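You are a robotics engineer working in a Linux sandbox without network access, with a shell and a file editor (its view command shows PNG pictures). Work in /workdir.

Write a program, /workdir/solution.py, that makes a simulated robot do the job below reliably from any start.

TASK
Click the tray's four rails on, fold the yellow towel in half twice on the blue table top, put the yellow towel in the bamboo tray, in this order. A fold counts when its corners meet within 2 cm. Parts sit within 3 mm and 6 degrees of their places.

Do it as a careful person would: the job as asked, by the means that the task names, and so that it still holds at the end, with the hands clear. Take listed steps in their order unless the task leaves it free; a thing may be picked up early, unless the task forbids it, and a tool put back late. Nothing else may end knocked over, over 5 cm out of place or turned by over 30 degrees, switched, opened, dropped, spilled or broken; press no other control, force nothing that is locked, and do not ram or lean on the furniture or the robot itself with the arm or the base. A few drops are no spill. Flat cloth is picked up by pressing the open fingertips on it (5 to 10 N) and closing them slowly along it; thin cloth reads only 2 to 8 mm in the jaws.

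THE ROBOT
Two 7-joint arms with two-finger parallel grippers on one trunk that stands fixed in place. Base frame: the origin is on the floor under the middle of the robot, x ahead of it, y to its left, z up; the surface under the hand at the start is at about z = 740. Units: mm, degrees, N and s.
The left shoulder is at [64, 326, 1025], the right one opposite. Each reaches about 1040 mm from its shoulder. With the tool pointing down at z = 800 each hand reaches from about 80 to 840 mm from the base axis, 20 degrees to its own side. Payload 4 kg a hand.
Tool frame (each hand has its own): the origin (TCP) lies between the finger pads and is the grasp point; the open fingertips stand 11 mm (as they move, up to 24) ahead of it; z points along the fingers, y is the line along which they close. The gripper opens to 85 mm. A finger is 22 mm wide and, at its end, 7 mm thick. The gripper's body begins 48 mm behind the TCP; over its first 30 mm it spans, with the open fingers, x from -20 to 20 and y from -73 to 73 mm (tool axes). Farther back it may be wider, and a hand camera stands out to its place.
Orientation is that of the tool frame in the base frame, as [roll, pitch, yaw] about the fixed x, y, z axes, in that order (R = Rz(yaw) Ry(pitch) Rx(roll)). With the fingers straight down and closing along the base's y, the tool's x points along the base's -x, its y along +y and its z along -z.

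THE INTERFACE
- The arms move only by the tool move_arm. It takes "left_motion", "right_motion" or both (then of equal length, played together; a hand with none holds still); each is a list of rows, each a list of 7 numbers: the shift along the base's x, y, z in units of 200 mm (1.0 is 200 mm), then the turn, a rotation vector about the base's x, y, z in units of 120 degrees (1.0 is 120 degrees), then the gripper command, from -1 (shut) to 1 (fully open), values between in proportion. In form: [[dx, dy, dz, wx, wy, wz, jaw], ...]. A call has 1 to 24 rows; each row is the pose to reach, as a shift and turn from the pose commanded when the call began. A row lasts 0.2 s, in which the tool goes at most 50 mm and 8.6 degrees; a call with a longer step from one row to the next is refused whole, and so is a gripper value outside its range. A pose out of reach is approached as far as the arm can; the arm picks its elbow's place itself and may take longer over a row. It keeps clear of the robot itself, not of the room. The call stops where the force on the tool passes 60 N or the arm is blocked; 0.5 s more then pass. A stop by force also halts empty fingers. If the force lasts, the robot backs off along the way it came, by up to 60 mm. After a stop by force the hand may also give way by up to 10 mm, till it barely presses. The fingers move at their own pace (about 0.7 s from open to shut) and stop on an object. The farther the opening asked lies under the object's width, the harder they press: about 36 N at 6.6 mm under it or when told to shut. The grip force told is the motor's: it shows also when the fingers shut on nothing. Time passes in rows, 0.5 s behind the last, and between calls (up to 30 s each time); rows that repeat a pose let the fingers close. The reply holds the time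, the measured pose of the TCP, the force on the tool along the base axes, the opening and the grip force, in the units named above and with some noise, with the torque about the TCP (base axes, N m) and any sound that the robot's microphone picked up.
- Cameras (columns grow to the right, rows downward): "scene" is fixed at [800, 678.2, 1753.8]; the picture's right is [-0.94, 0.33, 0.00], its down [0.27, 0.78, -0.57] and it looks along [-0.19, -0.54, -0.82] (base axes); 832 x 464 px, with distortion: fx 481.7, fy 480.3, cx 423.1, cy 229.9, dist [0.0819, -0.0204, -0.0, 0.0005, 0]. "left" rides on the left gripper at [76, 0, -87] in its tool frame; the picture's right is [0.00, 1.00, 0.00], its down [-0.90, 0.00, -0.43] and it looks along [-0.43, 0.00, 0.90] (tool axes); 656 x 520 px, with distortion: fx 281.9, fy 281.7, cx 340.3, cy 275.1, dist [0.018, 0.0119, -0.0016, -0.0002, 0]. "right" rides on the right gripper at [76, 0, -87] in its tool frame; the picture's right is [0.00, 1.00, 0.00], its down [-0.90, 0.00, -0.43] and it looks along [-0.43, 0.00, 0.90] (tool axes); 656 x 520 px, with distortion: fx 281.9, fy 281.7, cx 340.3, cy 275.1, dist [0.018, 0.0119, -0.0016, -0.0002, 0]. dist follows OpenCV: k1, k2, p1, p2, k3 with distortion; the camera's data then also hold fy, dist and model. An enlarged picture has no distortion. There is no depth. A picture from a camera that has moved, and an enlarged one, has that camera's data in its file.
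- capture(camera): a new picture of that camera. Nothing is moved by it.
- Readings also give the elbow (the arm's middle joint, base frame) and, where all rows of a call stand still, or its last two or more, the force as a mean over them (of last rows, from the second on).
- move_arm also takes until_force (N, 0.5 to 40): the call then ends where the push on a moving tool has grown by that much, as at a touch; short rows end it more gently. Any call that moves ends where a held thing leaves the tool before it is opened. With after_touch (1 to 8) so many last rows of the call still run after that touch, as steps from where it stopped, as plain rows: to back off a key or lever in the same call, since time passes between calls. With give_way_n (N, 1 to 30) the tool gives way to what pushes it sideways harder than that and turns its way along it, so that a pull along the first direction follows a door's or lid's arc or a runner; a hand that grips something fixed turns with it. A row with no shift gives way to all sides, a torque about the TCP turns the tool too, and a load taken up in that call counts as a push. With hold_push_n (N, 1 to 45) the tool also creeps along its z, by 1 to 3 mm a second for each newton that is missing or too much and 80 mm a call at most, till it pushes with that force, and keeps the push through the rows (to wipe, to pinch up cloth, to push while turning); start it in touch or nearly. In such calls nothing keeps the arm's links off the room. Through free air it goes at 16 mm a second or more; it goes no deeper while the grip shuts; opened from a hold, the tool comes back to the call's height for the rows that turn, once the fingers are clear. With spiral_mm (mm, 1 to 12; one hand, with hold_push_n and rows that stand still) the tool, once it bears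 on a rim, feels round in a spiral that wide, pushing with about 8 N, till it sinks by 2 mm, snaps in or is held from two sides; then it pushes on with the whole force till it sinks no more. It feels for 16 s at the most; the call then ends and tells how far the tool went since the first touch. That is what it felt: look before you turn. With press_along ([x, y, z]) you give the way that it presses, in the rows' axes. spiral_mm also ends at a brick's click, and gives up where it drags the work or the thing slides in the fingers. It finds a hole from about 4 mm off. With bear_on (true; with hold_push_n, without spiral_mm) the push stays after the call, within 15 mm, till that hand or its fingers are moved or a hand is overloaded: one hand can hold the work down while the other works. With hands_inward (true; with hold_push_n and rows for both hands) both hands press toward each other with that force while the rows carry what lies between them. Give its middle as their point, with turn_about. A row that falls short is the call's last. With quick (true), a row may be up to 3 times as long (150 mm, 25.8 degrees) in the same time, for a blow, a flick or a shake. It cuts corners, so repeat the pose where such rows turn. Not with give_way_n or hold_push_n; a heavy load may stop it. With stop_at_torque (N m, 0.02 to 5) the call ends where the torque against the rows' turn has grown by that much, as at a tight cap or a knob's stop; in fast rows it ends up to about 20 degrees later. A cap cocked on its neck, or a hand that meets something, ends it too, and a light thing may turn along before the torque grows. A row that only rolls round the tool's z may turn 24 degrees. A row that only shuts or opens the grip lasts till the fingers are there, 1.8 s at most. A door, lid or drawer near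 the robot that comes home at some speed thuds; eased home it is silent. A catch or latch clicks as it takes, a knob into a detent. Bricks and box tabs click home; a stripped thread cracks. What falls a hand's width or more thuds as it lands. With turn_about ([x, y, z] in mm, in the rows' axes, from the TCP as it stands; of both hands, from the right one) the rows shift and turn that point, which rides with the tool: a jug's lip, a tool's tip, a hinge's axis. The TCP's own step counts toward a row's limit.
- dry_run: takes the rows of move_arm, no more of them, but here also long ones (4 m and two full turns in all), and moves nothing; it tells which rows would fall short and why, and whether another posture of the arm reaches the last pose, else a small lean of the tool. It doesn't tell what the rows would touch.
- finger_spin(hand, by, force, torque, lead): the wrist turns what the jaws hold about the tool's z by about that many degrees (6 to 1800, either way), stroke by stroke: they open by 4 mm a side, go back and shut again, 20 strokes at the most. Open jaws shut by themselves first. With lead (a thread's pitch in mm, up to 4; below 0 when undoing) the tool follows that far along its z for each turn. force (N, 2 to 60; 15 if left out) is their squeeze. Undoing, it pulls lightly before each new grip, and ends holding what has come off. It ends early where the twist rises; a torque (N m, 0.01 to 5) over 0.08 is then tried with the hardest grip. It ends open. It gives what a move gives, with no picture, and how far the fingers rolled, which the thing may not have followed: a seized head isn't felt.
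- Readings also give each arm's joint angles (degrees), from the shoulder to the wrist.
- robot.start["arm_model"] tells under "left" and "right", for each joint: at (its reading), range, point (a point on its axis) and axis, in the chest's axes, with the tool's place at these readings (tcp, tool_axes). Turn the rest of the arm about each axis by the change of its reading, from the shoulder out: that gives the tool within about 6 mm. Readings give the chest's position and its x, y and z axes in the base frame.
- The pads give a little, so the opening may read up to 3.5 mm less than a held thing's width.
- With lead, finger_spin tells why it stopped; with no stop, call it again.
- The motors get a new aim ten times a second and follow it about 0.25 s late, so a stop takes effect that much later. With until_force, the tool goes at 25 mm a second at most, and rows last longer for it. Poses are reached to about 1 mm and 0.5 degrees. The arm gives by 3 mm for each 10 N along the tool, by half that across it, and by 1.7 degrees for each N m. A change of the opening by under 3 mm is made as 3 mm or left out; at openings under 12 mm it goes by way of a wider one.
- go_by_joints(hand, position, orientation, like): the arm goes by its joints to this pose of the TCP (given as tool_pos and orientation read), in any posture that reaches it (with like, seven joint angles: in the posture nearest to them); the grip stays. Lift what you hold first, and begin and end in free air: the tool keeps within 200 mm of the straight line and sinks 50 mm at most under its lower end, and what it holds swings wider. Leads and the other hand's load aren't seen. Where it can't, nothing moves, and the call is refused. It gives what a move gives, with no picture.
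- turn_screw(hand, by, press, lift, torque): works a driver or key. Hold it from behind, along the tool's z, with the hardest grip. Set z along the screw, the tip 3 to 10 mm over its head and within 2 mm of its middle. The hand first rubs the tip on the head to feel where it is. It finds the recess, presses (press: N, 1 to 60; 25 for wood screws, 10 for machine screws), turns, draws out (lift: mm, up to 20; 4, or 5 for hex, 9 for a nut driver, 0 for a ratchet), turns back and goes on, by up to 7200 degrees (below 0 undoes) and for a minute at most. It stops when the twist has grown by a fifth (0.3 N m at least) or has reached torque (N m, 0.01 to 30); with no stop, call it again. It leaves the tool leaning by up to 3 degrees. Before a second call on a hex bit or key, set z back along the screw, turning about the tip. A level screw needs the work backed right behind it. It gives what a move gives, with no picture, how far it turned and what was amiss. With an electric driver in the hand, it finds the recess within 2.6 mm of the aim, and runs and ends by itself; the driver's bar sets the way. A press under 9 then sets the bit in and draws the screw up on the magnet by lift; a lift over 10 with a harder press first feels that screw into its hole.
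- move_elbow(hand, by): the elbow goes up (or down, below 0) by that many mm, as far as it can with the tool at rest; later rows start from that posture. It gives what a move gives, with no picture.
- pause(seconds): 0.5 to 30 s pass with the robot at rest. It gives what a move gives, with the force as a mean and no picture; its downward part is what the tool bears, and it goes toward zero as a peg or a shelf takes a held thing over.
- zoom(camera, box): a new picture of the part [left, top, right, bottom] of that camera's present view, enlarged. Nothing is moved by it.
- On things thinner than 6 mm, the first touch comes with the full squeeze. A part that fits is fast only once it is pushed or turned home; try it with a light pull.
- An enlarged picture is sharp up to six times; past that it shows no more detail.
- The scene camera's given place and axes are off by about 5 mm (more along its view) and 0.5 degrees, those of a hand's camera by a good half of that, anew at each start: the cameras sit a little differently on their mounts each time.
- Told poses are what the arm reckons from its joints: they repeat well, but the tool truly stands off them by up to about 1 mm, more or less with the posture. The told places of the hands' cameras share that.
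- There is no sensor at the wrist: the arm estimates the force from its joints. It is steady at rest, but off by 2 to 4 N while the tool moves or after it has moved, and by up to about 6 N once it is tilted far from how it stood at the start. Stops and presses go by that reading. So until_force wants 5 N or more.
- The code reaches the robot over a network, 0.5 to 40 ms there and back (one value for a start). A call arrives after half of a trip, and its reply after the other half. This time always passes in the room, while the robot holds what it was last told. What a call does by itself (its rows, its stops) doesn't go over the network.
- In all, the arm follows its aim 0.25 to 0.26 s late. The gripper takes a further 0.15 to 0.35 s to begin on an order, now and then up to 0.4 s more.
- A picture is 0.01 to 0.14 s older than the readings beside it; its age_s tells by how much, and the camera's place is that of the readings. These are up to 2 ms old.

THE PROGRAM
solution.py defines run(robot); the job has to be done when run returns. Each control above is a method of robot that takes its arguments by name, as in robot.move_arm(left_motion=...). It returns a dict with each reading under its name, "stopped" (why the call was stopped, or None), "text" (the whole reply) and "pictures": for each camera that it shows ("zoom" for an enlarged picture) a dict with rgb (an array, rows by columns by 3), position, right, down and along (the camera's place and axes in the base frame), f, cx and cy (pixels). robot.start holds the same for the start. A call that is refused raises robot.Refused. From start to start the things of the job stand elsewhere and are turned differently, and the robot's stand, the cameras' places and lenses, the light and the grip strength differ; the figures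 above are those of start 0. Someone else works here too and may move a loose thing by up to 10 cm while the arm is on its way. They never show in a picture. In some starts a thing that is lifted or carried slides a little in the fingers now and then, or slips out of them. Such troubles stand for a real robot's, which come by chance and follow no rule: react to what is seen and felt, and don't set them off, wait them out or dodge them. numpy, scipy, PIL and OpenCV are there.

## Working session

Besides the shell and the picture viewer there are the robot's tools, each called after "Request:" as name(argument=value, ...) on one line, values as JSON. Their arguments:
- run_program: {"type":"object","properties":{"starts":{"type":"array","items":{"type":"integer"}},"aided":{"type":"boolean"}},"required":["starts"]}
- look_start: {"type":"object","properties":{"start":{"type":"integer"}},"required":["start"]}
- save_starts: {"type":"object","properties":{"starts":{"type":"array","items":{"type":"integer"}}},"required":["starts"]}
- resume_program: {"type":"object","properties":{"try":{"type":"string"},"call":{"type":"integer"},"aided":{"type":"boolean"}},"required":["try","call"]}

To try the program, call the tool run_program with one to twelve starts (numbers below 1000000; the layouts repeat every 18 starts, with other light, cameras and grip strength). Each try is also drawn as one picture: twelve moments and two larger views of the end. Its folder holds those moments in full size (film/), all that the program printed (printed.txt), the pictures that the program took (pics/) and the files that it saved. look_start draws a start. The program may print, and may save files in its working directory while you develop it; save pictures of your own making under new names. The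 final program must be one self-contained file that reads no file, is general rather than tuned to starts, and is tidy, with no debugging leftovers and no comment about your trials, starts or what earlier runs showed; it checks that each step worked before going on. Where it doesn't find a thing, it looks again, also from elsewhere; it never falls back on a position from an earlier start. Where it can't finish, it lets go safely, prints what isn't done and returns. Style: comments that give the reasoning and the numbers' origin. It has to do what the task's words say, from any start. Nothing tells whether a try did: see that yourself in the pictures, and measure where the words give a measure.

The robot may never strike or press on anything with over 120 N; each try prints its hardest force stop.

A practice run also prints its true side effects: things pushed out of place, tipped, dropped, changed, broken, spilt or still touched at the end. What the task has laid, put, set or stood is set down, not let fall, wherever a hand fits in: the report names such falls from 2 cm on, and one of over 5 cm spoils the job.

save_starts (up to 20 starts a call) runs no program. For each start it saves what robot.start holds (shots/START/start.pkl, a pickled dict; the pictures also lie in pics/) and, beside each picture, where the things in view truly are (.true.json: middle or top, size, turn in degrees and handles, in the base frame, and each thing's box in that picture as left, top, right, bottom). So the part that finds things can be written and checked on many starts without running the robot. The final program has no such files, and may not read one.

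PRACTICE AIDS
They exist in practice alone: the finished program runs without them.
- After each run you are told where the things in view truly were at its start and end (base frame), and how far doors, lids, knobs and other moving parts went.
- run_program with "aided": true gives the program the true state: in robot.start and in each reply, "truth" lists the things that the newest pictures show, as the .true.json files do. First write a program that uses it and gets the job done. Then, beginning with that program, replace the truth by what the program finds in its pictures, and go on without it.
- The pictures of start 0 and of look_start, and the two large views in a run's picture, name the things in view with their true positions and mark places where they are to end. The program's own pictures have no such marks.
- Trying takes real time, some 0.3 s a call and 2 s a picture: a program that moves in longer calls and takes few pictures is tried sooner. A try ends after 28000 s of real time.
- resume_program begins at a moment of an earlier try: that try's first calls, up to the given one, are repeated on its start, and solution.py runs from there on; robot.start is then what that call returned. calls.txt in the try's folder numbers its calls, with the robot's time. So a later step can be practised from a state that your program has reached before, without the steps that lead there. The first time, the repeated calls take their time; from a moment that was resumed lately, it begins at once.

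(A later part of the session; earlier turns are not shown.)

```bash
cd /workdir; cat dev/lib.py
```

```text
from collections import namedtuple

import cv2
import numpy as np
from scipy import ndimage
from scipy.optimize import least_squares
from scipy.spatial.transform import Rotation

HANDS = ("left", "right")
OTHER = {"left": "right", "right": "left"}
SIDE = {"left": 1.0, "right": -1.0}
SHOULDER = {"left": np.array([64.0, 326.0, 1025.0]), "right": np.array([64.0, -326.0, 1025.0])}
UPPER_ARM, FOREARM, WRIST = 421.0, 314.0, 310.0     # from the arm model; WRIST ends at the TCP
REACH = 712.0                               # shoulder to wrist: 735 with a straight elbow, less a margin
TIP = 24.0                                  # nearly shut fingertips stand this far ahead of the TCP
CAMERA = np.array([76.0, 0.0, -87.0])       # a hand camera's place in the tool frame
GAZE = np.array([-0.125, 0.0, 0.992])       # halfway between the picture's top and the fingertips
TABLE_Z = 740.0
TABLE_HALF = np.array([314.0, 487.0])       # of the blue top, along x and y
UP, DOWN = np.array([0.0, 0.0, 1.0]), [0.0, 0.0, -1.0]


class Mishap(Exception):
    """A step went wrong in a way that a new look and another try may mend."""


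class Stuck(Exception):
    """A step can't be done; the text says why."""


def unit(v):
    v = np.asarray(v, float)
    return v / max(np.linalg.norm(v), 1e-9)


def way(deg):
    return np.array([np.cos(np.radians(deg)), np.sin(np.radians(deg))])


def angle(v):
    return float(np.degrees(np.arctan2(v[1], v[0])))


def wrap(deg, period=360.0):
    return (deg + period / 2) % period - period / 2


def across(v):
    return np.array([-v[1], v[0]])


def at(xy, z):
    return np.array([xy[0], xy[1], z], float)


def dist(a, b):
    return float(np.linalg.norm(np.asarray(a, float) - np.asarray(b, float)))


def ramp(value, low, high):
    return np.clip((value - low) / (high - low), 0, 1)


def grid(centre, heading, half, z, cell):
    """Points of a level rectangle; rows run along heading, columns to its left."""
    u = np.arange(-half[0], half[0] + cell / 2, cell)[:, None, None]
    v = np.arange(-half[1], half[1] + cell / 2, cell)[None, :, None]
    return at(centre, z) + u * at(way(heading), 0) + v * at(across(way(heading)), 0)


def disc(radius):
    return cv2.getStructuringElement(cv2.MORPH_ELLIPSE, (2 * int(round(radius)) + 1,) * 2)


def largest_patch(mask):
    labels, count = ndimage.label(mask)
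    return labels == 1 + np.bincount(labels.ravel())[1:].argmax() if count else mask


# ---------------------------------------------------------------- poses

def pose(point, heading, lean=(0.0, 0.0), opening=85.0):
    """A hand's state as [x, y, z, heading, lean x, lean y, opening].

    heading is the compass direction of the tool's x (the camera's side) with the fingers
    down; it is never wrapped, so that paths keep off the wrist's stop at about +-180.
    lean then tips the fingers toward that level direction by its length in degrees."""
    return np.array([*point, heading, *lean, opening], float)


def swing(lean):
    return Rotation.from_rotvec([lean[1], -lean[0], 0.0], degrees=True).as_matrix()


def axes(q):
    c, s = way(q[3])
    return swing(q[4:6]) @ np.array([[c, s, 0.0], [s, -c, 0.0], [0.0, 0.0, -1.0]])


def changed(q, point=None, heading=None, lean=None, opening=None, shift=(0, 0, 0)):
    return pose((q[:3] if point is None else np.asarray(point, float)) + shift,
                q[3] if heading is None else heading, q[4:6] if lean is None else lean,
                q[6] if opening is None else opening)


def tip_of(q):
    return q[:3] + TIP * axes(q)[:, 2]


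def tip_pose(tip, heading, lean=(0.0, 0.0), opening=85.0):
    """The pose that has the shut fingertips at that point."""
    q = pose(tip, heading, lean, opening)
    q[:3] -= TIP * axes(q)[:, 2]
    return q


def finger_pose(q, toward):
    """Shift a pose so that one open finger's tip stands where the shut tips would, and the other
    finger beside it in that level direction. The tips draw back by 13 mm as the jaws open fully."""
    _, y, z = axes(q).T
    return changed(q, shift=np.sign(y[:2] @ toward) * y * q[6] / 2 + 13 * (q[6] / 85) ** 2 * z)


def in_reach(hand, q):
    """Whether the arm, elbow up, gets there without straightening or bending the wrist to its stop (117)."""
    z = axes(q)[:, 2]
    line = q[:3] - WRIST * z - SHOULDER[hand]
    span = np.linalg.norm(line)
    if not 300 < span <= REACH:
        return False
    line /= span
    at_wrist = np.arccos((span ** 2 + FOREARM ** 2 - UPPER_ARM ** 2) / (2 * span * FOREARM))
    forearm = line * np.cos(at_wrist) - unit(UP - line[2] * line) * np.sin(at_wrist)
    return forearm @ z > np.cos(np.radians(107))


def outward(hand, point):
    return angle(np.asarray(point[:2]) - SHOULDER[hand][:2])


def heading_near(hand, point, heading, period=360.0):
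    """The same heading, counted from the middle of the wrist's range (camera outward)."""
    middle = outward(hand, point)
    return middle + wrap(heading - middle, period)


def reaching(hand, tip, heading, lean=(0.0, 0.0), opening=85.0):
    """Fingertips at tip, leaning away from the shoulder by as little as the reach demands."""
    for extra in range(0, 90, 2):
        q = tip_pose(tip, heading, lean + extra * way(outward(hand, tip)), opening)
        if in_reach(hand, q):
            return q
    return tip_pose(tip, heading, lean, opening)


def viewing(hand, point, heading, distance):
    """The pose that has point in the middle of what the hand's camera sees past the open fingers."""
    for lean in range(0, 60, 2):
        q = pose(point, heading, lean * way(outward(hand, point)))
        q[:3] -= axes(q) @ (CAMERA + distance * GAZE)
        if in_reach(hand, q):
            break
    return q


def aside(hand):
    """Where an idle hand waits, clear of the other arm and of its camera's view."""
    return pose((400.0, 400.0 * SIDE[hand], 1020.0), 0.0)


# ---------------------------------------------------------------- pictures

class View:
    """A hand camera's picture, freed of distortion, with its colours measured against the blue top.

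    red is log(R/G) and yellow is log(G/B), each less the top's own value, so that neither shade nor
    colour cast matters. Measured (red, yellow): top (0, 0), rail (0.45, 0.3), tray (0.4, 0.52),
    towel (0.45, 0.9 and more), the towel's stripes (0.25, 0.3)."""

    def __init__(self, picture, mount, opening, tint=None):
        self.K = np.array([[picture["f"], 0, picture["cx"]],
                           [0, picture.get("fy", picture["f"]), picture["cy"]], [0, 0, 1.0]])
        self.told = (np.array(picture["position"], float),
                     np.array([picture["right"], picture["down"], picture["along"]], float))
        self.correct(mount)
        rows, cols = picture["rgb"].shape[:2]
        u, v = cv2.initUndistortRectifyMap(self.K, np.array(picture.get("dist", np.zeros(5)), float),
                                           None, self.K, (cols, rows), cv2.CV_32FC1)
        rgb = cv2.remap(picture["rgb"].astype(np.float32), u, v, cv2.INTER_LINEAR, None, cv2.BORDER_REPLICATE)
        self.log = np.log(cv2.GaussianBlur(rgb, (0, 0), 0.6) + 12.0)
        # The fingertips begin 0.10 to 0.16 below the optical axis, the knuckles 0.33 below it.
        side, low = np.abs(u - self.K[0, 2]) / self.K[0, 0], (v - self.K[1, 2]) / self.K[1, 1]
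        gap, tips = opening / 255.0, 0.08 + 0.06 * opening / 85.0
        fingers = (low > tips) & (side > gap - 0.04) & (side < gap + 0.16 + 1.2 * (low - tips))
        self.seen = (u > 1) & (u < cols - 2) & (v > 1) & (v < rows - 2) & ~fingers & (low < 0.30)
        chroma = self.log[..., :2] - self.log[..., 1:]
        if tint is None:        # the top is the one large bluish thing in a first, wide view
            tint = chroma[self.seen][np.argsort(chroma[self.seen].sum(1))[self.seen.sum() // 8]]
        like_top = self.seen & (np.abs(chroma - tint).max(2) < 0.1)
        self.tint = np.median(chroma[like_top], axis=0) if like_top.sum() > 5000 else tint
        self.red, self.yellow = np.moveaxis(chroma - self.tint, 2, 0)
        self.blue = self.seen & (np.abs(self.red) < 0.14) & (np.abs(self.yellow) < 0.2)
        self.dyed = self.seen & (self.yellow - self.red > 0.4) & (self.yellow > 0.7)

    def correct(self, mount):
        """mount: how far the camera truly sits off its told place (mm) and axes (degrees)."""
        place, R = self.told
        self.place = place + mount[:3] @ R
        self.R = Rotation.from_rotvec(mount[3:], degrees=True).as_matrix() @ R

    def pixels(self, points):
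        c = (np.asarray(points, float) - self.place) @ self.R.T @ self.K.T
        return np.clip(c[..., :2] / np.maximum(c[..., 2:], 1e-3), -5000, 5000)

    def on_level(self, pixels, z):
        rays = np.column_stack([pixels, np.ones(len(pixels))]) @ np.linalg.inv(self.K).T @ self.R
        return self.place + rays * ((z - self.place[2]) / rays[:, 2])[:, None]

    def sample(self, points, image):
        """The image's values at a 2-d array of points; 0 outside the picture."""
        uv = self.pixels(points).astype(np.float32)
        return cv2.remap(image.astype(np.float32), uv[..., 0], uv[..., 1], cv2.INTER_LINEAR)

    def shows(self, points):
        return self.sample(points, self.seen) > 0.99

    def region(self, outline):
        """The pixels within a convex outline of points in space."""
        mask = np.zeros(self.seen.shape, np.uint8)
        ahead = outline[(outline - self.place) @ self.R[2] > 30]
        if len(ahead):
            cv2.fillConvexPoly(mask, cv2.convexHull(np.round(self.pixels(ahead)).astype(np.int32)), 1)
        return mask > 0

    def edges(self, points, normals, span):
        """For each point of an expected outline: how far out (mm) the colour changes most."""
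        steps = np.linspace(-span, span, 41)
        line = points[:, None] + steps[None, :, None] * normals[:, None]
        profile = ndimage.gaussian_filter1d(self.sample(line, self.log), 1.0, axis=1)
        slope = np.linalg.norm(np.gradient(profile, steps, axis=1), axis=2)
        k = np.clip(slope.argmax(1), 1, len(steps) - 2)
        a, b, c = (slope[np.arange(len(k)), k + i] for i in (-1, 0, 1))
        between = np.clip(0.5 * (a - c) / np.minimum(a - 2 * b + c, -1e-6), -1, 1)
        return steps[k] + between * (steps[1] - steps[0])


# ---------------------------------------------------------------- the robot at its table

class Bench:
    """The arms and their cameras, with what is known of the table and the tray."""

    def __init__(self, robot):
        self.robot = robot
        self.q = {h: pose((0, 0, 0), -180.0 * SIDE[h]) for h in HANDS}
        self.mount = {h: np.zeros(6) for h in HANDS}
        self.tint = {h: None for h in HANDS}
        self.table = None           # middle of the blue top
        self.overview = []
        self.tray = None            # x, y and the heading of its length
        self.tray_home = None       # where the tray is to go back to, once it has been pulled away
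        self.filled = set()         # sides of the tray that have their rail
        self.clicks = 0
        self.towel = None           # where to look for the towel first
        self.take(robot.start)

    def take(self, reply):
        """Rows are relative, so each call starts from the pose that was last measured."""
        self.reply = reply
        self.clicks += "snap" in str(reply.get("heard"))
        for h in HANDS:
            R = Rotation.from_euler("xyz", reply[h + "_orientation"], degrees=True).as_matrix()
            lean = unit(R[:2, 2]) * np.degrees(np.arccos(np.clip(-R[2, 2], -1, 1)))
            heading = angle((swing(lean).T @ R)[:2, 0])
            old = self.q[h]
            self.q[h] = pose(reply[h + "_tool_pos"], old[3] + wrap(heading - old[3]), lean, old[6])

    def width(self, hand):
        return self.reply[hand + "_grip_width"]

    def rows(self, hand, states):
        start = self.q[hand]
        return [[*((q[:3] - start[:3]) / 200.0),
                 *(Rotation.from_matrix(axes(q) @ axes(start).T).as_rotvec(degrees=True) / 120.0),
                 float(np.clip(q[6] / 42.5 - 1, -1, 1))] for q in states]

    def move(self, step=42.0, turn=7.5, rest=0, **goals):
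        """Go through one pose or a list of poses for each hand named, in rows of at most step mm and
        turn degrees; other keywords go to move_arm. Tells whether a touch that was asked for ended it."""
        paths = {h: np.atleast_2d(goals.pop(h)) for h in HANDS if h in goals}
        states = {h: [] for h in paths}
        last = {h: self.q[h] for h in paths}
        for k in range(len(next(iter(paths.values())))):
            gaps = [paths[h][k] - last[h] for h in paths]
            n = int(np.ceil(max(max(np.linalg.norm(g[:3]) / step, np.linalg.norm(g[3:6]) / turn, 1)
                                for g in gaps)))
            for h, gap in zip(paths, gaps):
                states[h] += [last[h] + gap * (i + 1) / n for i in range(n)]
                last[h] = paths[h][k]
        for h in paths:
            states[h] += [last[h]] * rest
        total = len(states[h])
        size = int(np.ceil(total / np.ceil(total / 20)))
        for i in range(0, total, size):
            part = {h: states[h][i:i + size] for h in paths}
            try:
                reply = self.robot.move_arm(**{h + "_motion": self.rows(h, part[h]) for h in paths}, **goals)
            except self.robot.Refused as refusal:
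                raise Mishap(f"a move was refused: {refusal}")
            for h in paths:
                self.q[h] = part[h][-1].copy()
            self.take(reply)
            if reply["stopped"] and "as much as was asked" in reply["stopped"]:
                return True
            if reply["stopped"] and "spiral_mm" not in goals:
                raise Mishap(reply["stopped"].split(";")[0])
            if "out of reach" in reply["text"]:
                raise Mishap("a pose was out of reach")
        return False

    def can_do(self, stations):
        """Whether the arms would get through these poses, one for each hand named at each station."""
        try:
            reply = self.robot.dry_run(**{h + "_motion": self.rows(h, [s[h] for s in stations]) for h in stations[0]})
        except self.robot.Refused:
            return False
        return reply["text"].startswith("every row is in reach")

    def reset_posture(self, hand, q):
        """Go to q with the shoulder bent forward and the elbow up: all joints are mid-range there."""
        side, bearing = SIDE[hand], outward(hand, q)
        like = [-side * bearing, 25, 0, 85, 0, 70, -side * (q[3] - bearing)]
        try:
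            reply = self.robot.go_by_joints(
                hand=hand, position=q[:3].tolist(), like=[float(a) for a in like],
                orientation=Rotation.from_matrix(axes(q)).as_euler("xyz", degrees=True).tolist())
        except self.robot.Refused:      # the posture stays as it is, which mostly does as well
            self.move(**{hand: changed(q, opening=self.q[hand][6])})
            return
        self.q[hand] = changed(q, opening=self.q[hand][6])
        self.take(reply)

    def part(self):
        """Of two hands that stand one behind the other, the nearer has its wrist under the other's
        elbow and can't rise. So it draws aside at the height it has."""
        if self.q["left"][1] - self.q["right"][1] < 160:
            for hand in sorted(HANDS, key=lambda h: self.q[h][0]):
                q, y = self.q[hand], np.clip(self.q[OTHER[hand]][1] + 250 * SIDE[hand], -300, 300)
                goal = {hand: reaching(hand, (tip_of(q)[0], y, tip_of(q)[2]), q[3], opening=q[6])}
                if SIDE[hand] * (y - q[1]) > 100 and self.can_do([goal]):
                    return self.move(**goal)

    def go_empty(self, drift=60, **goals):
        """Move empty hands high over the table. Near the shoulder the arm's first and third joints
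        drift apart, until the elbow sinks or a joint meets its stop: that is set right here."""
        def in_turn():      # who goes toward its own side goes first
            for hand in sorted(goals, key=lambda h: SIDE[h] * (self.q[h][1] - goals[h][1])):
                self.go_empty(drift, **{hand: goals[hand]})

        self.part()
        if len(goals) == 2 and self.q["left"][1] - self.q["right"][1] < 160:
            return in_turn()
        for hand in goals:
            joints = self.reply[hand + "_joint angles"]
            if abs(joints[2]) > drift or joints[3] < 0:
                self.lift(hand, 950)
                self.reset_posture(hand, pose((520.0, 300.0 * SIDE[hand], 1000.0), 0.0))
        # Arms that move together make way for each other with their elbows, but may meet on the way.
        if len(goals) == 2 and not self.can_do([goals]):
            return in_turn()
        self.move(**goals)

    def grip(self, hand, opening):
        self.move(**{hand: changed(self.q[hand], opening=opening)})

    def lift(self, hand, z):
        """Straight up to z at least, leaning only if the reach demands it."""
        q = self.q[hand]
        if q[2] < z:
            self.move(**{hand: reaching(hand, tip_of(q) + (z - q[2]) * UP, q[3], q[4:6], q[6])})

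    def look(self, hand):
        picture = self.robot.capture(camera=hand)["pictures"][hand]
        view = View(picture, self.mount[hand], self.width(hand), self.tint[hand])
        self.tint[hand] = view.tint
        return view

    def look_at(self, hand, xy, distance, heading=0.0):
        """A picture of that place on the table, with the other hand out of the way."""
        self.go_empty(**{OTHER[hand]: aside(OTHER[hand]), hand: viewing(hand, at(xy, TABLE_Z), heading, distance)})
        return self.look(hand)

    def look_over(self):
        """Two pictures, the left hand's and the right hand's, that together show all within reach."""
        self.go_empty(**{h: viewing(h, at(self.table + [-70, 240 * SIDE[h]], TABLE_Z), 0, 530) for h in HANDS})
        self.overview = [self.look(hand) for hand in HANDS]
        return self.overview

    def inside(self, xy):
        """How far xy lies within the edges of the blue top."""
        return (TABLE_HALF - np.abs(np.asarray(xy)[..., :2] - self.table)).min(-1)


def find_table(views):
    """The middle of the top's rectangle that takes in the most blue and the least else."""
    cell = 4.0
    level = grid((620.0, 0.0), 0, (700, 900), TABLE_Z, cell)
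    votes = sum(v.sample(level, 2.0 * largest_patch(v.blue) - v.seen) for v in views)
    score = ndimage.uniform_filter(votes, 2 * (TABLE_HALF // cell) + 1, mode="constant")
    return level[np.unravel_index(score.argmax(), score.shape)][:2]
```

```bash
cd /workdir; cat dev/towel.py dev/towelwork.py
```

```text
# ---------------------------------------------------------------- seeing the towel

TOWEL = np.array([450.0, 313.0])    # length and width, measured flat
CELL = 2.0


class Shape(namedtuple("Shape", "corners faults")):
    """A quadrilateral. Side k runs from corner k to the next; its fault is how far the outline strays from it."""

    def side(self, k):
        return self.corners[k % 4], self.corners[(k + 1) % 4]

    def side_middle(self, k):
        return np.mean(self.side(k), axis=0)

    @property
    def size(self):
        """From side 2 to side 0, and from side 3 to side 1."""
        return np.array([dist(self.side_middle(k), self.side_middle(k + 2)) for k in (0, 1)])

    @property
    def lengths(self):
        return np.array([dist(*self.side(k)) for k in range(4)])

    @property
    def skew(self):
        """The difference of the diagonals."""
        return abs(dist(*self.corners[::2]) - dist(*self.corners[1::2]))


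def tray_box(tray):
    return np.array([at(tray[:2] + u * way(tray[2]) * TRAY_HALF[0] + v * across(way(tray[2])) * TRAY_HALF[1], z)
                     for u in (-1, 1) for v in (-1, 1) for z in (TABLE_Z, RAIL_TOP)])


def fourfold(image):
    """Edge directions as complex numbers that are alike for edges at right angles."""
    g = ndimage.gaussian_filter(image, 0.8, order=(1, 0)) + 1j * ndimage.gaussian_filter(image, 0.8, order=(0, 1))
    return g ** 4 / (np.abs(g) ** 2 + 1e-9)


class Cloth:
    """The towel from above, on a map of the top whose rows run along x and whose columns run along y."""

    def __init__(self, bench, view, z=TABLE_Z + 2):
        level = grid(bench.table, 0, TABLE_HALF + 60, z, CELL)
        self.view, self.xy = view, level[..., :2]
        red, self.yellow, seen = view.sample(level, view.red), view.sample(level, view.yellow), view.shows(level)
        dyed = view.sample(level, view.dyed) > 0.5
        # On the blue, all that is reddish is towel. Before wood or the floor only its dye tells it.
        on_blue = seen & (bench.inside(level) > 5) & (view.sample(level, view.region(tray_box(bench.tray))) == 0)
        mask = ndimage.binary_closing(ndimage.binary_opening(dyed, disc(1)), disc(5)) | (on_blue & (red > 0.2))
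        labels, count = ndimage.label(ndimage.binary_opening(mask, disc(1)))
        self.mask = ndimage.binary_fill_holes(labels == 1 + np.bincount(labels[dyed], minlength=count + 2)[1:].argmax())
        self.area = self.mask.sum() * CELL ** 2 / TOWEL.prod()      # as a share of the flat towel's
        if self.area < 0.05:
            raise Mishap("the towel is not in the picture")
        self.middle = self.xy[self.mask].mean(0)
        self.whole = seen[ndimage.binary_dilation(self.mask, disc(2))].all()
        self.weave = fourfold(self.yellow) * ndimage.binary_erosion(self.mask, disc(2))
        contour = max(cv2.findContours(self.mask.astype(np.uint8), cv2.RETR_EXTERNAL, cv2.CHAIN_APPROX_NONE)[0], key=len)
        cells = tuple(contour[:, 0, ::-1].T)
        self.outline = self.xy[cells]
        # The share of a disc round a point of the outline that is cloth: a quarter at a corner, half on a hem.
        share = cv2.filter2D(self.mask.astype(np.float32), -1, disc(20) / disc(20).sum())[cells]
        share += np.linspace(0, 1e-4, len(share))       # no ties
        self.pointed = ramp(-share, -0.40, -0.27) * (share == ndimage.minimum_filter1d(share, 41, mode="wrap"))

    def inner(self, k):
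        """A point well on the cloth behind point k of the outline."""
        return self.xy[self.mask & (np.linalg.norm(self.xy - self.outline[k], axis=2) < 42)].mean(0)

    def has_moved(self, view):
        """Whether that picture shows blue top well within the outline, or dye well outside it."""
        level = np.dstack([self.xy, np.full(self.mask.shape, TABLE_Z + 2)])
        depth = CELL * (ndimage.distance_transform_edt(self.mask) - ndimage.distance_transform_edt(~self.mask))
        blue, dyed = view.sample(level, view.blue) > 0.9, view.sample(level, view.dyed) > 0.9
        # What stands up from the top seems to lie farther out, the more so the lower the camera is.
        margin = 10 if self.shape(0).faults.max() < 8 and self.area > 0.4 else 70
        return (blue & (depth > margin / 3 + 3)).sum() + (dyed & (depth < -margin)).sum() > 150

    def shape(self, toward):
        """The four straight sides that the outline keeps to most. Side 0 faces along the plaid, about
        toward that heading; the others follow to the left. Cloth shears, so each side may be askew."""
        heading = toward + wrap(np.degrees(np.angle(self.weave.sum())) / 4 - toward, 90)
        lines = []
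        for k in range(4):
            normals = way(heading + 90 * k + np.arange(-12.0, 12.1))
            out = self.outline @ normals
            levels = out.max(0) - np.arange(0.0, 36.0)[:, None]
            votes = (np.abs(out[:, None] - levels) < 2.5).sum(0)
            i, j = np.unravel_index(votes.argmax(), votes.shape)
            on = self.outline[np.abs(out[:, j] - levels[i, j]) < 4]
            normal = np.linalg.eigh(np.cov(on.T) + 100 * np.eye(2) - 100 * np.outer(normals[:, j], normals[:, j]))[1][:, 0]
            normal *= np.sign(normal @ normals[:, j])
            lines.append([*normal, on.mean(0) @ normal + CELL / 2])
        lines = np.array(lines)
        corners = np.array([np.linalg.solve(lines[[k - 1, k], :2], lines[[k - 1, k], 2]) for k in range(4)])
        gaps = [np.linalg.norm(np.linspace(a, b, 60)[:, None] - self.outline, axis=2).min(1).max()
                for a, b in zip(corners, np.roll(corners, -1, 0))]
        return Shape(corners, np.maximum(gaps, (self.outline @ lines[:, :2].T - lines[:, 2]).max(0)))


# ---------------------------------------------------------------- handling cloth

def tray_gap(bench, xy):
    """How far xy lies from the tray's outline."""
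    local = (np.asarray(xy) - bench.tray[:2]) @ np.array([way(bench.tray[2]), across(way(bench.tray[2]))]).T
    return np.linalg.norm(np.maximum(np.abs(local) - TRAY_HALF, 0), axis=-1)


def near_x(bench):
    """How near to the robot cloth may lie."""
    return max(bench.table[0] - TABLE_HALF[0] + 25, 390.0)


def free_y(bench, width, wanted):
    """The y nearest to wanted at which cloth of that width lies clear of the tray and of the top's left edge."""
    return min(max(wanted, tray_box(bench.tray)[:, 1].max() + width / 2 + 30),
               bench.table[1] + TABLE_HALF[1] - width / 2 - 40)


def see_towel(bench, distance=420.0):
    """The whole towel in one picture of the right hand's camera, which is the calibrated one."""
    xy = bench.table - [50, 0] if bench.towel is None else bench.towel
    for shift in (None, (-60, 120), (-60, -200), (80, 0), (-120, 260)):
        if shift:
            xy, distance = bench.table + shift, 540.0
        for _ in range(3):
            view = bench.look_at("right", xy, distance)
            update_tray(bench, view)
            try:
                cloth = Cloth(bench, view)
            except Mishap:
                break
            bench.towel = cloth.middle
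            if cloth.whole and dist(cloth.middle, xy) < 100:
                return cloth
            xy, distance = cloth.middle, min(distance + 70 * (not cloth.whole), 560.0)
    raise Stuck("the towel was not found")


def hover(bench, poses, height=110.0):
    """Bring the hands named over these poses, with the other one out of the way."""
    bench.go_empty(30, **{h: changed(poses[h], shift=height * UP) if h in poses else aside(h) for h in HANDS})


def carry(bench, stations, step=18.0):
    """Take the held cloth through these poses of the hands, and make sure that it is still held."""
    bench.move(**{h: [s[h] for s in stations] for h in stations[0]}, step=step)
    if min(bench.width(h) for h in stations[0]) < 0.7:
        raise Mishap("the cloth slipped from the fingers")


def let_go(bench):
    """Open the hands and draw them back. One that is blocked by the other gets a second turn."""
    for hand in 2 * HANDS:
        try:
            if bench.q[hand][6] < 30:
                bench.grip(hand, 50)
            q = bench.q[hand]
            if q[2] < CARRY_Z:
                bench.move(**{hand: reaching(hand, tip_of(q) + [0, 15 * SIDE[hand], CARRY_Z + 40 - q[2]], q[3], q[4:6], q[6])})
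        except Mishap:
            pass


# ---------------------------------------------------------------- spreading the towel

CORNERS = np.array([(1, -1), (1, 1), (-1, 1), (-1, -1)])      # by the signs of x and y


def plan_slide(bench, tracks):
    """For one or two tracks of equal length: the poses of the hands that can follow them, or None."""
    if len(tracks) == 2:        # the left hand rather takes what lies left, or farther out
        tracks = sorted(tracks, key=lambda t: -np.mean(t, axis=0) @ way(55))
        choices = [dict(zip(HANDS, order)) for order in (tracks, tracks[::-1])]
    else:
        choices = [{h: tracks[0]} for h in sorted(HANDS, key=lambda h: dist(SHOULDER[h][:2], np.mean(tracks[0], axis=0)))]
    for choice in choices:
        line = choice["left"][0] - choice["right"][0] if len(choice) == 2 else np.array([0.0, 200.0])
        # Side by side the hands need 150 mm; for less they lean apart.
        lean = max(0.0, 150 - np.linalg.norm(line)) / 4 * unit(line)
        plan = {h: [reaching(h, at(xy, TABLE_Z + 8), heading_near(h, track[0], angle(line) - 90, 180), -SIDE[h] * lean, 0)
                    for xy in track] for h, track in choice.items()}
        over = {h: changed(plan[h][0], shift=(0, 0, 110)) if h in plan else aside(h) for h in HANDS}
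        if bench.can_do([over] + [{**over, **{h: plan[h][i] for h in plan}} for i in range(len(tracks[0]))]):
            return plan
    return None


def slide(bench, cloth, plan):
    """Press shut fingertips on the cloth with 7 N and slide them along, after a last look that it still
    lies as it did. A pinch near a corner would curl it for good; a fingertip just slips once it is taut."""
    hover(bench, {h: plan[h][0] for h in plan})
    if cloth.has_moved(bench.look(max(plan))):
        raise Mishap("the towel has been moved")
    bench.move(**{h: plan[h][0] for h in plan})
    bench.move(**{h: bench.q[h] for h in plan}, rest=6, hold_push_n=7, press_along=DOWN)
    bench.move(**{h: [changed(q, shift=(bench.q[h][2] - plan[h][0][2]) * UP) for q in plan[h][1:]] for h in plan},
               step=12, hold_push_n=7, press_along=DOWN)
    bench.move(**{h: changed(plan[h][-1], shift=80 * UP) for h in plan})
    bench.part()
    bench.move(**{h: changed(bench.q[h], opening=85) for h in plan})


def handle(bench, cloth, corner):
    """Where to press on the cloth to draw out that corner (signs of x and y), and how surely it is one."""
    out = (cloth.outline - cloth.middle) * corner
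    merit = out.sum(1) / 280 + cloth.pointed
    merit[(out.min(1) < 0) | (tray_gap(bench, cloth.outline) < 40) | (bench.inside(cloth.outline) < 10)] = -1
    k = merit.argmax()
    return cloth.outline[k] + 16 * unit(cloth.inner(k) - cloth.outline[k]), max(cloth.pointed[k], 0.3) * (merit[k] > 0)


def draw_out(bench, cloth, size, drawn):
    """Slide the two corners that gain most by it to where the flat towel has them. drawn counts, for each
    corner, how much it has been drawn lately: one that did not follow must not be tried for ever."""
    half = size / 2
    centre = np.array([near_x(bench) + half[0], free_y(bench, size[1], 50)])
    starts, sure = map(np.array, zip(*(handle(bench, cloth, corner) for corner in CORNERS)))
    goals = centre + CORNERS * (half - 12)
    strokes = []
    for picks in ([0, 1], [1, 2], [2, 3], [3, 0], [0, 2], [1, 3], [0], [1], [2], [3]):
        if sure[picks].min() == 0 or (len(picks) == 2 and dist(*starts[picks]) < 70):
            continue
        # Cloth can't be pushed. So the hands part first, and then go on only along the line between them.
        shift = np.zeros(2)
        for k in picks:
            shift = np.where((starts[k] - goals[k] - shift) * CORNERS[k] > 0, starts[k] - goals[k], shift)
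        ends = goals[picks] + shift * (CORNERS[picks].sum(0) != 0)
        gain = sure[picks] ** 2 / (1 + drawn[picks]) @ np.minimum(np.linalg.norm(ends - starts[picks], axis=1) + 5, 120)
        # A pull along a diagonal shears the weave.
        gain *= 0.6 if picks in ([0, 2], [1, 3]) else 1
        strokes.append((gain, picks, [[starts[k], goals[k] + shift, end] for k, end in zip(picks, ends)]))
    for _, picks, tracks in sorted(strokes, key=lambda stroke: -stroke[0]):
        plan = plan_slide(bench, tracks)
        if plan:
            drawn /= 2
            drawn[picks] += 1
            slide(bench, cloth, plan)
            bench.towel = (centre + cloth.middle) / 2
            return
    raise Mishap("no corner of the towel can be reached")


def unroll(bench, cloth, shape, k):
    """Slide that side of the cloth inward: a flap folded under it clings to the table and rolls out."""
    a, b = shape.side(k)
    inward, along = unit(shape.side_middle(k + 2) - shape.side_middle(k)), unit(b - a)
    # The flaps that are left at this stage are up to 50 mm deep, and take twice that to roll out.
    for spots in ((-110, 110), (0,)):
        plan = plan_slide(bench, [[(a + b) / 2 + s * along + depth * inward for depth in (70, 190)] for s in spots])
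        if plan:
            return slide(bench, cloth, plan)


def spread(bench):
    """Work the towel until it lies open and within reach. Ripples do no harm, for it is hung up next; flaps do."""
    drawn, unrolled, before = np.zeros(4), np.zeros(4), 0.0
    for stroke in range(24):
        try:
            cloth = see_towel(bench)
            shape = cloth.shape(0)
            size = TOWEL if shape.size[0] > 380 else TOWEL[::-1]
            short = np.tile(size[::-1], 2) - shape.lengths
            # The cloth bends over about 25 mm, so no flap is smaller; a stubborn towel is allowed more by and by.
            allowed = 13 + max(stroke - 12, 0)
            tucked = shape.faults.max() > allowed or short.max() > allowed + 3
            placed = shape.corners[:, 0].min() < near_x(bench) + 30 and in_reach("right", pose(at(shape.corners[2], 830), 0))
            if not tucked and shape.skew < 25 and placed:
                return cloth, shape
            if tucked and 0.8 < cloth.area < before + 0.08:
                k = np.argmax(shape.faults + np.maximum(np.roll(short, 1), np.roll(short, -1)) / 2 - 15 * unrolled)
                unrolled[k] += 1
                drawn[:], before = 0, 0.0
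                unroll(bench, cloth, shape, k)
            else:
                before = cloth.area
                draw_out(bench, cloth, size, drawn)
        except Mishap as mishap:
            print("Trying again, because", mishap)
            let_go(bench)
    raise Stuck("the towel would not lie flat")
```

```bash
cd /workdir; cat dev/x5.py dev/x9.py dev/cx.py dev/m3.py dev/var.py dev/dbg.py dev/b.sh dev/offl.py dev/s.sh dev/sum.sh dev/an3.py dev/ed.py
```

```text
def TC(A):
    A.robot.capture(camera='scene'); t=truth('towel')
    return np.array(t[0]['own_corners']) if t else np.zeros((4,3))
def show(A,tag):
    c=TC(A); D=np.linalg.norm(c[:,None]-c,axis=2).round().astype(int); t=truth('towel')
    log(tag,str((c-[0,0,740]).round().astype(int).tolist()).replace(', ',','),[D[0,1],D[1,2],D[2,3],D[3,0],D[0,2],D[1,3]],'w',A.width('left'),A.width('right'),'tips',str([(tip_of(A.q[h])-[0,0,740]).round().astype(int).tolist() for h in HANDS]).replace(', ',','),'top',t and int(t[0]['top_z']-740)); return c
def dbg_corners(A,C): log('   corners',list(C.values()))
def dbg_seen(A,g,s): log('   guess',g,'seen',s); show(A,'  under')
def dbg_mark(A,t,pics=1):
    if VERB[0] or t!='open': show(A,'  '+t)
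    if PICS and pics:
        for h in HANDS: A.robot.capture(camera=h)
PICS=0
def dbg_trial(A,p,L): log('TRIAL',p,'crease',L); show(A,'  at C')
_carry=carry
def carry(b,st,step=18.):
    _carry(b,st,step)
    if VERB[0] and (len(st)>1 or VERB[0]>1): show(b,'  carried')
VERB=[1]
_pe=pinch_edge
def pinch_edge(b,*a):
    r=_pe(b,*a); show(b,'  pinched'); log('   corners',list(r.values())); return r
def park(A):
    if A.tray_home is None: A.tray_home=A.tray.copy()
    drag_tray(A,np.array([near_x(A)+100,-330,A.tray[2]+wrap(90-A.tray[2],180)]))
def st1(A,S):
    first_fold(A,S)
def st2(A):
    C=see_towel(A,360); S=C.shape(0); log('FOLD1',S.lengths,S.faults,S.skew)
    second_fold(A,S)
def st3(A):
    C=see_towel(A,300); S=C.shape(P['H']); log('FOLD2',S.lengths,S.faults,S.skew,S.corners)
    locate_tray(A); park(A); C=see_towel(A,300)
    VERB[0]=2; stow(A,C.shape(P['H'])); VERB[0]=1
    C=see_towel(A,300); S=C.shape(0); log('STOWED',S.lengths,S.faults,S.corners.mean(0),A.tray)
def towel_stage(A):
    over=tray_box(A.tray)[:,1].max()+195
    if over>15:
        if A.tray_home is None: A.tray_home=A.tray.copy()
        drag_tray(A,A.tray-[0,over,0])
    while 1:
        C,S=spread(A); log('SPREAD',S.lengths,S.faults,S.skew)
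        try: st1(A,S); st2(A); st3(A); return
        except Mishap as e:
            log('MISHAP',_tb.format_exc()[-430:].replace('\n',' '))
            if A.reply['time_s']>P.get('until',0): raise
            let_go(A)
def run(robot):
  global PICS; PICS=1
  try:
    A=boot(robot,'051_start71',182)
    towel_stage(A)
  except Exception: log('FAILED',_tb.format_exc())


def boot(robot,state=None,n='',hl=0,hr=0):
    A=Bench(robot)
    if state:
        d=_pickle.load(open(f'/workdir/runs/{state}/state{n}.pkl','rb')); q=d.pop('q'); vars(A).update(d)
        hl,hr=q['left'][3],q['right'][3]
    for h,hd in zip(HANDS,(hl,hr)):
        A.q[h][3]=hd+wrap(A.q[h][3]-hd); A.q[h][6]=A.width(h) if A.width(h)>14 else 0
    return A
def keep(A):
    for f in('state.pkl',f'state{_N[0]}.pkl'): _pickle.dump({k:v for k,v in vars(A).items() if k not in('robot','reply','overview')},open(f,'wb'))
def tc(tag=''):
    t=truth('towel')
    if not t: log(tag,'towel unseen'); return None
    t=t[0]; c=np.array(t['own_corners']); D=np.linalg.norm(c[:,None]-c,axis=2).round().astype(int)
    log(tag,str(c.astype(int).tolist()).replace(', ',','),[D[0,1],D[1,2],D[2,3],D[3,0],D[0,2],D[1,3]],t['lies_open'],int(t['top_z']))
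    return c
def tw(A,tag='',cam='scene'):
    A.robot.capture(camera=cam); return tc(tag)
def W(A,tag): log('  ',tag,'w',A.width('left'),A.width('right'),'tips',tip_of(A.q['left']),tip_of(A.q['right']))
def draw(C,size=330):
    v=C.view; L=grid(C.middle,180,(size*.8,size),742,1.4); im=np.clip(v.sample(L,np.exp(v.log)-12),0,255).astype(np.uint8).copy()
    px=lambda p:tuple(int(x) for x in ((L[0,0,:2]-p)/1.4)[::-1])
    for k in np.flatnonzero(C.pointed): cv2.putText(im,f'{C.pointed[k]:.1f}',px(C.outline[k]),0,.4,(255,255,255),1)
    for t in truth('towel'):
        for i,c in enumerate(t['own_corners']): cv2.circle(im,px(np.array(c[:2])),3,(255,0,0),1)
    if C.shape(0).faults.max()<30: cv2.polylines(im,[np.array([px(p) for p in C.shape(0).corners])],True,(0,255,255),1)
    cv2.putText(im,f'{C.area:.2f}',(4,34),0,.45,(255,255,255),1)
    cv2.imwrite(f'c{_N[0]:03d}.png',im[...,::-1])
_see=see_towel
def see_towel(A,*a):
    C=_see(A,*a); draw(C); keep(A); tc(f'see {C.area:.2f}'); return C
trace('unroll',after=lambda r,b,c,s,k:['side',k,s.faults,s.lengths])
_fmt0=_fmt
def _fmt(x): return '' if isinstance(x,Cloth) else _fmt0(x)
def layout(robot):
    L=_pickle.load(open('/workdir/dev/layouts.pkl','rb')); t=[t for t in robot.start['truth'] if 'bamboo' in t['name'] and 'centre' in t]
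    return min(L,key=lambda k:dist(L[k][1],t[0]['centre'][:2])+abs(wrap(L[k][2]-t[0]['yaw'],180))/3) if t else 0
def run(robot):
    global PICS; PICS=1
    A = Bench(robot)
    try:
        k=layout(robot); v=VARIANTS[k%len(VARIANTS)]; P.update(COMMON); P.update(v)
        survey(A)
        click_rails_on(A)
        log('RAILS DONE',k,v); keep(A)
        towel_stage(A)
    except Exception as e:
        log('FAILED',_tb.format_exc()[-500:])
COMMON=dict(trials=[(128,.96),(110,.98),(110,.88),(140,.8)])
VARIANTS=[dict(),dict(zl1=-25.,zend=8.,wopen=50.,push=18.),dict(zl1=0.,zend=20.,wopen=50.)]


# ---- development only
import time as _time, pickle as _pickle, json as _json, functools as _ft, traceback as _tb
_LOG = open('log.txt', 'w'); _B=[None]; _N=[0]; _TRUTH=[[]]
def log(*a):
    with np.printoptions(precision=1, suppress=True, linewidth=250, floatmode='maxprec'):
        t=_B[0].reply['time_s'] if _B[0] is not None and hasattr(_B[0],'reply') else 0
        print(f'[{_N[0]} {t:.0f}s]',*[_fmt(x) for x in a], file=_LOG, flush=True)
def _fmt(x):
    if isinstance(x,(float,np.floating)): return f'{x:.2f}' if abs(x)<10 else f'{x:.1f}'
    if isinstance(x,(tuple,list)): return '('+' '.join(str(_fmt(y)) for y in x)+')'
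    if isinstance(x,np.ndarray) and x.size>24: return f'<{x.shape}>'
    if isinstance(x,(View,Bench)): return ''
    return x
print_=print
def print(*a,**k):
    if 'file' not in k: log('PRINT',*a)
    print_(*a,**k)
def truth(name,r=None):
    return [t for t in (_TRUTH[0] if r is None else r.get('truth', [])) if name in t['name'] and 'centre' in t]
class _Robot:
    def __init__(s,r): s.r=r; s.start=r.start; s.Refused=r.Refused
    def __getattr__(s,n):
        f=getattr(s.r,n)
        def g(**k):
            _N[0]+=1; r=f(**k)
            if n in('capture','zoom'): _TRUTH[0]=r.get('truth',[])
            elif n!='dry_run':
                st=r.get('stopped')
                print_(_N[0],n,round(r['time_s']),*[np.round(r[h+k]).astype(int).tolist() for h in HANDS for k in('_tool_pos','_joint angles','_elbow')],file=_J,flush=True)
                if n=='go_by_joints' and _N[0]>2: log('  reset',k['hand'])
                if (st and 'as much as was asked' not in st) or r.get('heard'): log('  STOP' if st else '  heard',(st or '').replace('; the commanded pose is now the measured one','')[:200],r.get('heard'))
                if 'out of reach' in r['text']: log('  REACH',[l for l in r['text'].split('\n') if 'out of reach' in l or 'joint angles' in l],_B[0].q)
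            return r
        return g
_init=Bench.__init__
def _i(self,robot): _B[0]=self; _init(self,_Robot(robot))
Bench.__init__=_i
def trace(*names,after=None):
    for n in names:
        def mk(n,f):
            def g(*a,**k):
                if after is None: log('>',n,*a[1:])
                r=f(*a,**k)
                if after is not None: log('<',n,r,*after(r,*a))
                return r
            return g
        globals()[n]=mk(n,globals()[n])
def brief(A,h,tag=''):
    log('  ',tag,h,A.q[h],'w',A.width(h),'F',np.array(A.reply[h+'_ft_force']))
def joints(A): log('    joints',np.round(A.reply['left_joint angles']),np.round(A.reply['right_joint angles']))
def _near(name,p):
    T=truth(name)
    if not T: return None
    t=min(T,key=lambda t:dist(t['centre'][:2],p[:2])); return (np.array(t['centre']),t['yaw'],t['tilt'])
trace('move_rail','hand_over','seat_rail','drag_tray','set_down')
trace('measure_rail',after=lambda r,b,h,g:[h,'true',r and _near('rail',r.middle)])
trace('calibrate_on_tray',after=lambda r,b:[b.tray,b.mount['right'],'table',b.table])
trace('rail_in_hand',after=lambda r,v,q,l:['true',(lambda t:t and ((t[0][:2]-q[:2])@way(q[3]),(t[0][:2]-q[:2])@across(way(q[3])),q[2]-t[0][2],t[2]))(_near('rail',q)),'tray',_B[0].tray,_near('bamboo',q)])
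trace('check_rails',after=lambda r,b:[b.filled])
_J=open('joints.txt','w')
def zoom(bench,point,mm=120):
    p=bench.robot.capture(camera='scene')['pictures']['scene']
    R=np.array([p['right'],p['down'],p['along']]); c=R@(np.array(point,float)-p['position'])
    u,v=p['cx']+p['f']*c[0]/c[2],p['cy']+p['f']*c[1]/c[2]; r=mm*p['f']/c[2]
    return bench.robot.zoom(camera='scene',box=[int(u-r),int(v-r*.7),int(u+r),int(v+r*.7)])
#!/bin/sh
cd /workdir/dev; F=""; for f in lib tray rails railwork towel towelwork foldwork; do [ -f $f.py ] && F="$F $f.py"; done
cat $F dbg.py "$@" > ../solution.py; python3 -m py_compile ../solution.py && rm -rf ../__pycache__; date
# offline walk through the fold routines with a fake robot: reach and wrist roll
import re,sys
src=''.join(open(f'/workdir/dev/{f}.py').read() for f in 'lib tray rails railwork towel towelwork foldwork'.split()); exec(src)
def arm(hand,q):
    z=axes(q)[:,2]; w=q[:3]-WRIST*z; line=w-SHOULDER[hand]; span=np.linalg.norm(line); line/=span
    a=np.arccos(np.clip((span**2+FOREARM**2-UPPER_ARM**2)/(2*span*FOREARM),-1,1)); f=line*np.cos(a)-unit(UP-line[2]*line)*np.sin(a)
    x0=unit(f-(f@z)*z); x=axes(q)[:,0]
    return w,w-FOREARM*f,span,np.degrees(np.arccos(f@z)),np.degrees(np.arctan2(np.cross(x,x0)@z,x@x0))
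class Fake(Bench):
    def __init__(s,table,tray): s.table=np.array(table,float); s.tray=np.array(tray,float); s.q={h:aside(h) for h in HANDS}
    def width(s,h): return max(4.5,s.q[h][6])
    def look(s,h): return None
    def go_empty(s,drift=0,**g): s.move(**g)
    def move(s,step=0,rest=0,**g):
        P_={h:np.atleast_2d(g[h]) for h in HANDS if h in g}; n=len(next(iter(P_.values())))
        for i in (range(n) if n<4 or len(P_)==2 and P_['left'][0][6]==0 else [n-1]):
            for h in P_: s.q[h]=P_[h][i]
            A={h:arm(h,s.q[h]) for h in HANDS}
            pts={h:np.vstack([np.linspace(A[h][1],A[h][0],12),np.linspace(A[h][0],s.q[h][:3]-100*axes(s.q[h])[:,2],12)]) for h in HANDS}
            if 'hold_push_n' not in g: print('|'.join('%4d %4d %3d h%4d l%3d %3d sp%3d b%3d r%4d'%(*(tip_of(s.q[h])-[0,0,740]),s.q[h][3],*s.q[h][4:6],*A[h][2:]) if h in P_ else ' '*43 for h in HANDS),'gap %d'%np.linalg.norm(pts['left'][:,None]-pts['right'],axis=2).min())
def find_corner(b,v,g,o): return g
def dbg_corners(*a): pass
def find_crease(*a): return 6
dbg_trial=dbg_mark=dbg_seen=dbg_corners
R=lambda x0,x1,y0,y1:Shape(np.array([[x1,y0],[x1,y1],[x0,y1],[x0,y0]],float),np.zeros(4))
if __name__=='__main__':
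    B=Fake((571,-65),(490,-330,90)); print('F1'); first_fold(B,R(390,703,-165,285)); m=B.towel
    print('F2'); second_fold(B,R(m[0]-112,m[0]+112,m[1]-156,m[1]+156)); m=B.towel
    print('ST'); S=R(-112,112,-78,78); S=Shape(m+S.corners@np.array([way(P['H']),way(P['H']+90)]),S.faults); print(S.corners); stow(B,S)
#!/bin/sh
# s.sh RUN FROM [starts]: the log of each start from the line that matches FROM
cd /workdir; R=$1; P=$2; shift; shift
for d in $(if [ $# = 0 ]; then ls -d runs/${R}_*; else for s in "$@"; do echo runs/${R}_start$s; done; fi); do echo "== $d"; sed -n "/$P/,\$p" $d/log.txt | grep -v "reset\|press_down\|< carry\|drag_tray\|^$" | cut -c1-170; done
#!/bin/sh
# sum.sh RUN: the towel stage in short
cd /workdir; for d in runs/$1_*; do echo "== $d $(sed -n '/RAILS DONE/,/SPREAD/p' $d/log.txt | grep -o 'see [01]\.[0-9]*\|side [0-9]\|Trying again.*' | sed 's/see //; s/Trying again, because/!/' | cut -c1-40 | tr '\n' ' ')"; grep -A12 "FAILED" $d/log.txt | tail -2; sed -n '/SPREAD/,$p' $d/log.txt | grep "see\|FOLD\|SPREAD\|STOWED\|PRINT\|STOP" | sed 's/^\[[0-9]* [0-9]*s\] //; s/\[\[.*\]\]//; s/\. / /g; s/\.[0-9]\([] ]\)/\1/g' | tr '\n' '|' | sed 's/  */ /g'; echo; done
import re,sys,glob,json,numpy as np
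np.set_printoptions(precision=0,suppress=True)
for d in sorted(glob.glob(f'/workdir/runs/{sys.argv[1]}_*')):
    L=open(d+'/log.txt').read().split('\n')
    i=[k for k,l in enumerate(L) if 'FOLD1' in l]
    if not i: continue
    i=i[-1]; print(d[-12:],[l for l in L[:i] if 'TRIAL' in l][-1].split('] ',1)[1][:45],L[i].split('] ',1)[1][:40])
    C=lambda l:np.array(json.loads(re.search(r'\[\[.*?\]\]',l).group(0)),float)
    c=C(L[i-1]); o=np.argsort(c[:,1]); p1=o[:2]; p2=o[2:]
    k=[k for k in range(i) if ' down ' in L[k]][-1]; z=C(L[k])[:,2]; 
    x=C(L[k])[:,0]; p1=p1[np.argsort(x[p1])]; p2=p2[np.argsort(x[p2])]   # bottom, top
    print('   after fold1 top-bottom: P1',(c[p1[1]]-c[p1[0]]),'P2',(c[p2[1]]-c[p2[0]]))
    al=np.array([np.cos(np.radians(65)),np.sin(np.radians(65)),0]); ah=np.array([-al[1],al[0],0]); M=np.array([al,ah,[0,0,1]])
    for l in L[i:]:
        if 'scooped' in l: c=C(l); print('   scooped P1',c[p1[1]]-c[p1[0]])
    car=[l for l in L[i:] if 'carried' in l]
    for tag,l in (('laid',car[5]),('off',[l for l in L[i:] if ' off ' in l][0])):
        c=C(l); print('  ',tag,'(along,ahead) P1',M@(c[p1[1]]-c[p1[0]]),'P2',M@(c[p2[1]]-c[p2[0]]),'P1b-P2b',M@(c[p1[0]]-c[p2[0]]))
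def sub(f,a,b,c=1):
    f='/workdir/dev/'+f; s=open(f).read(); assert a in s,(f,a); open(f,'w').write(s.replace(a,b) if c==0 else s.replace(a,b,c))
def cut(f,a,b,new):
    f='/workdir/dev/'+f; s=open(f).read(); i=s.index(a); j=s.index(b,i) if b else len(s); open(f,'w').write(s[:i]+new+s[j:])
```

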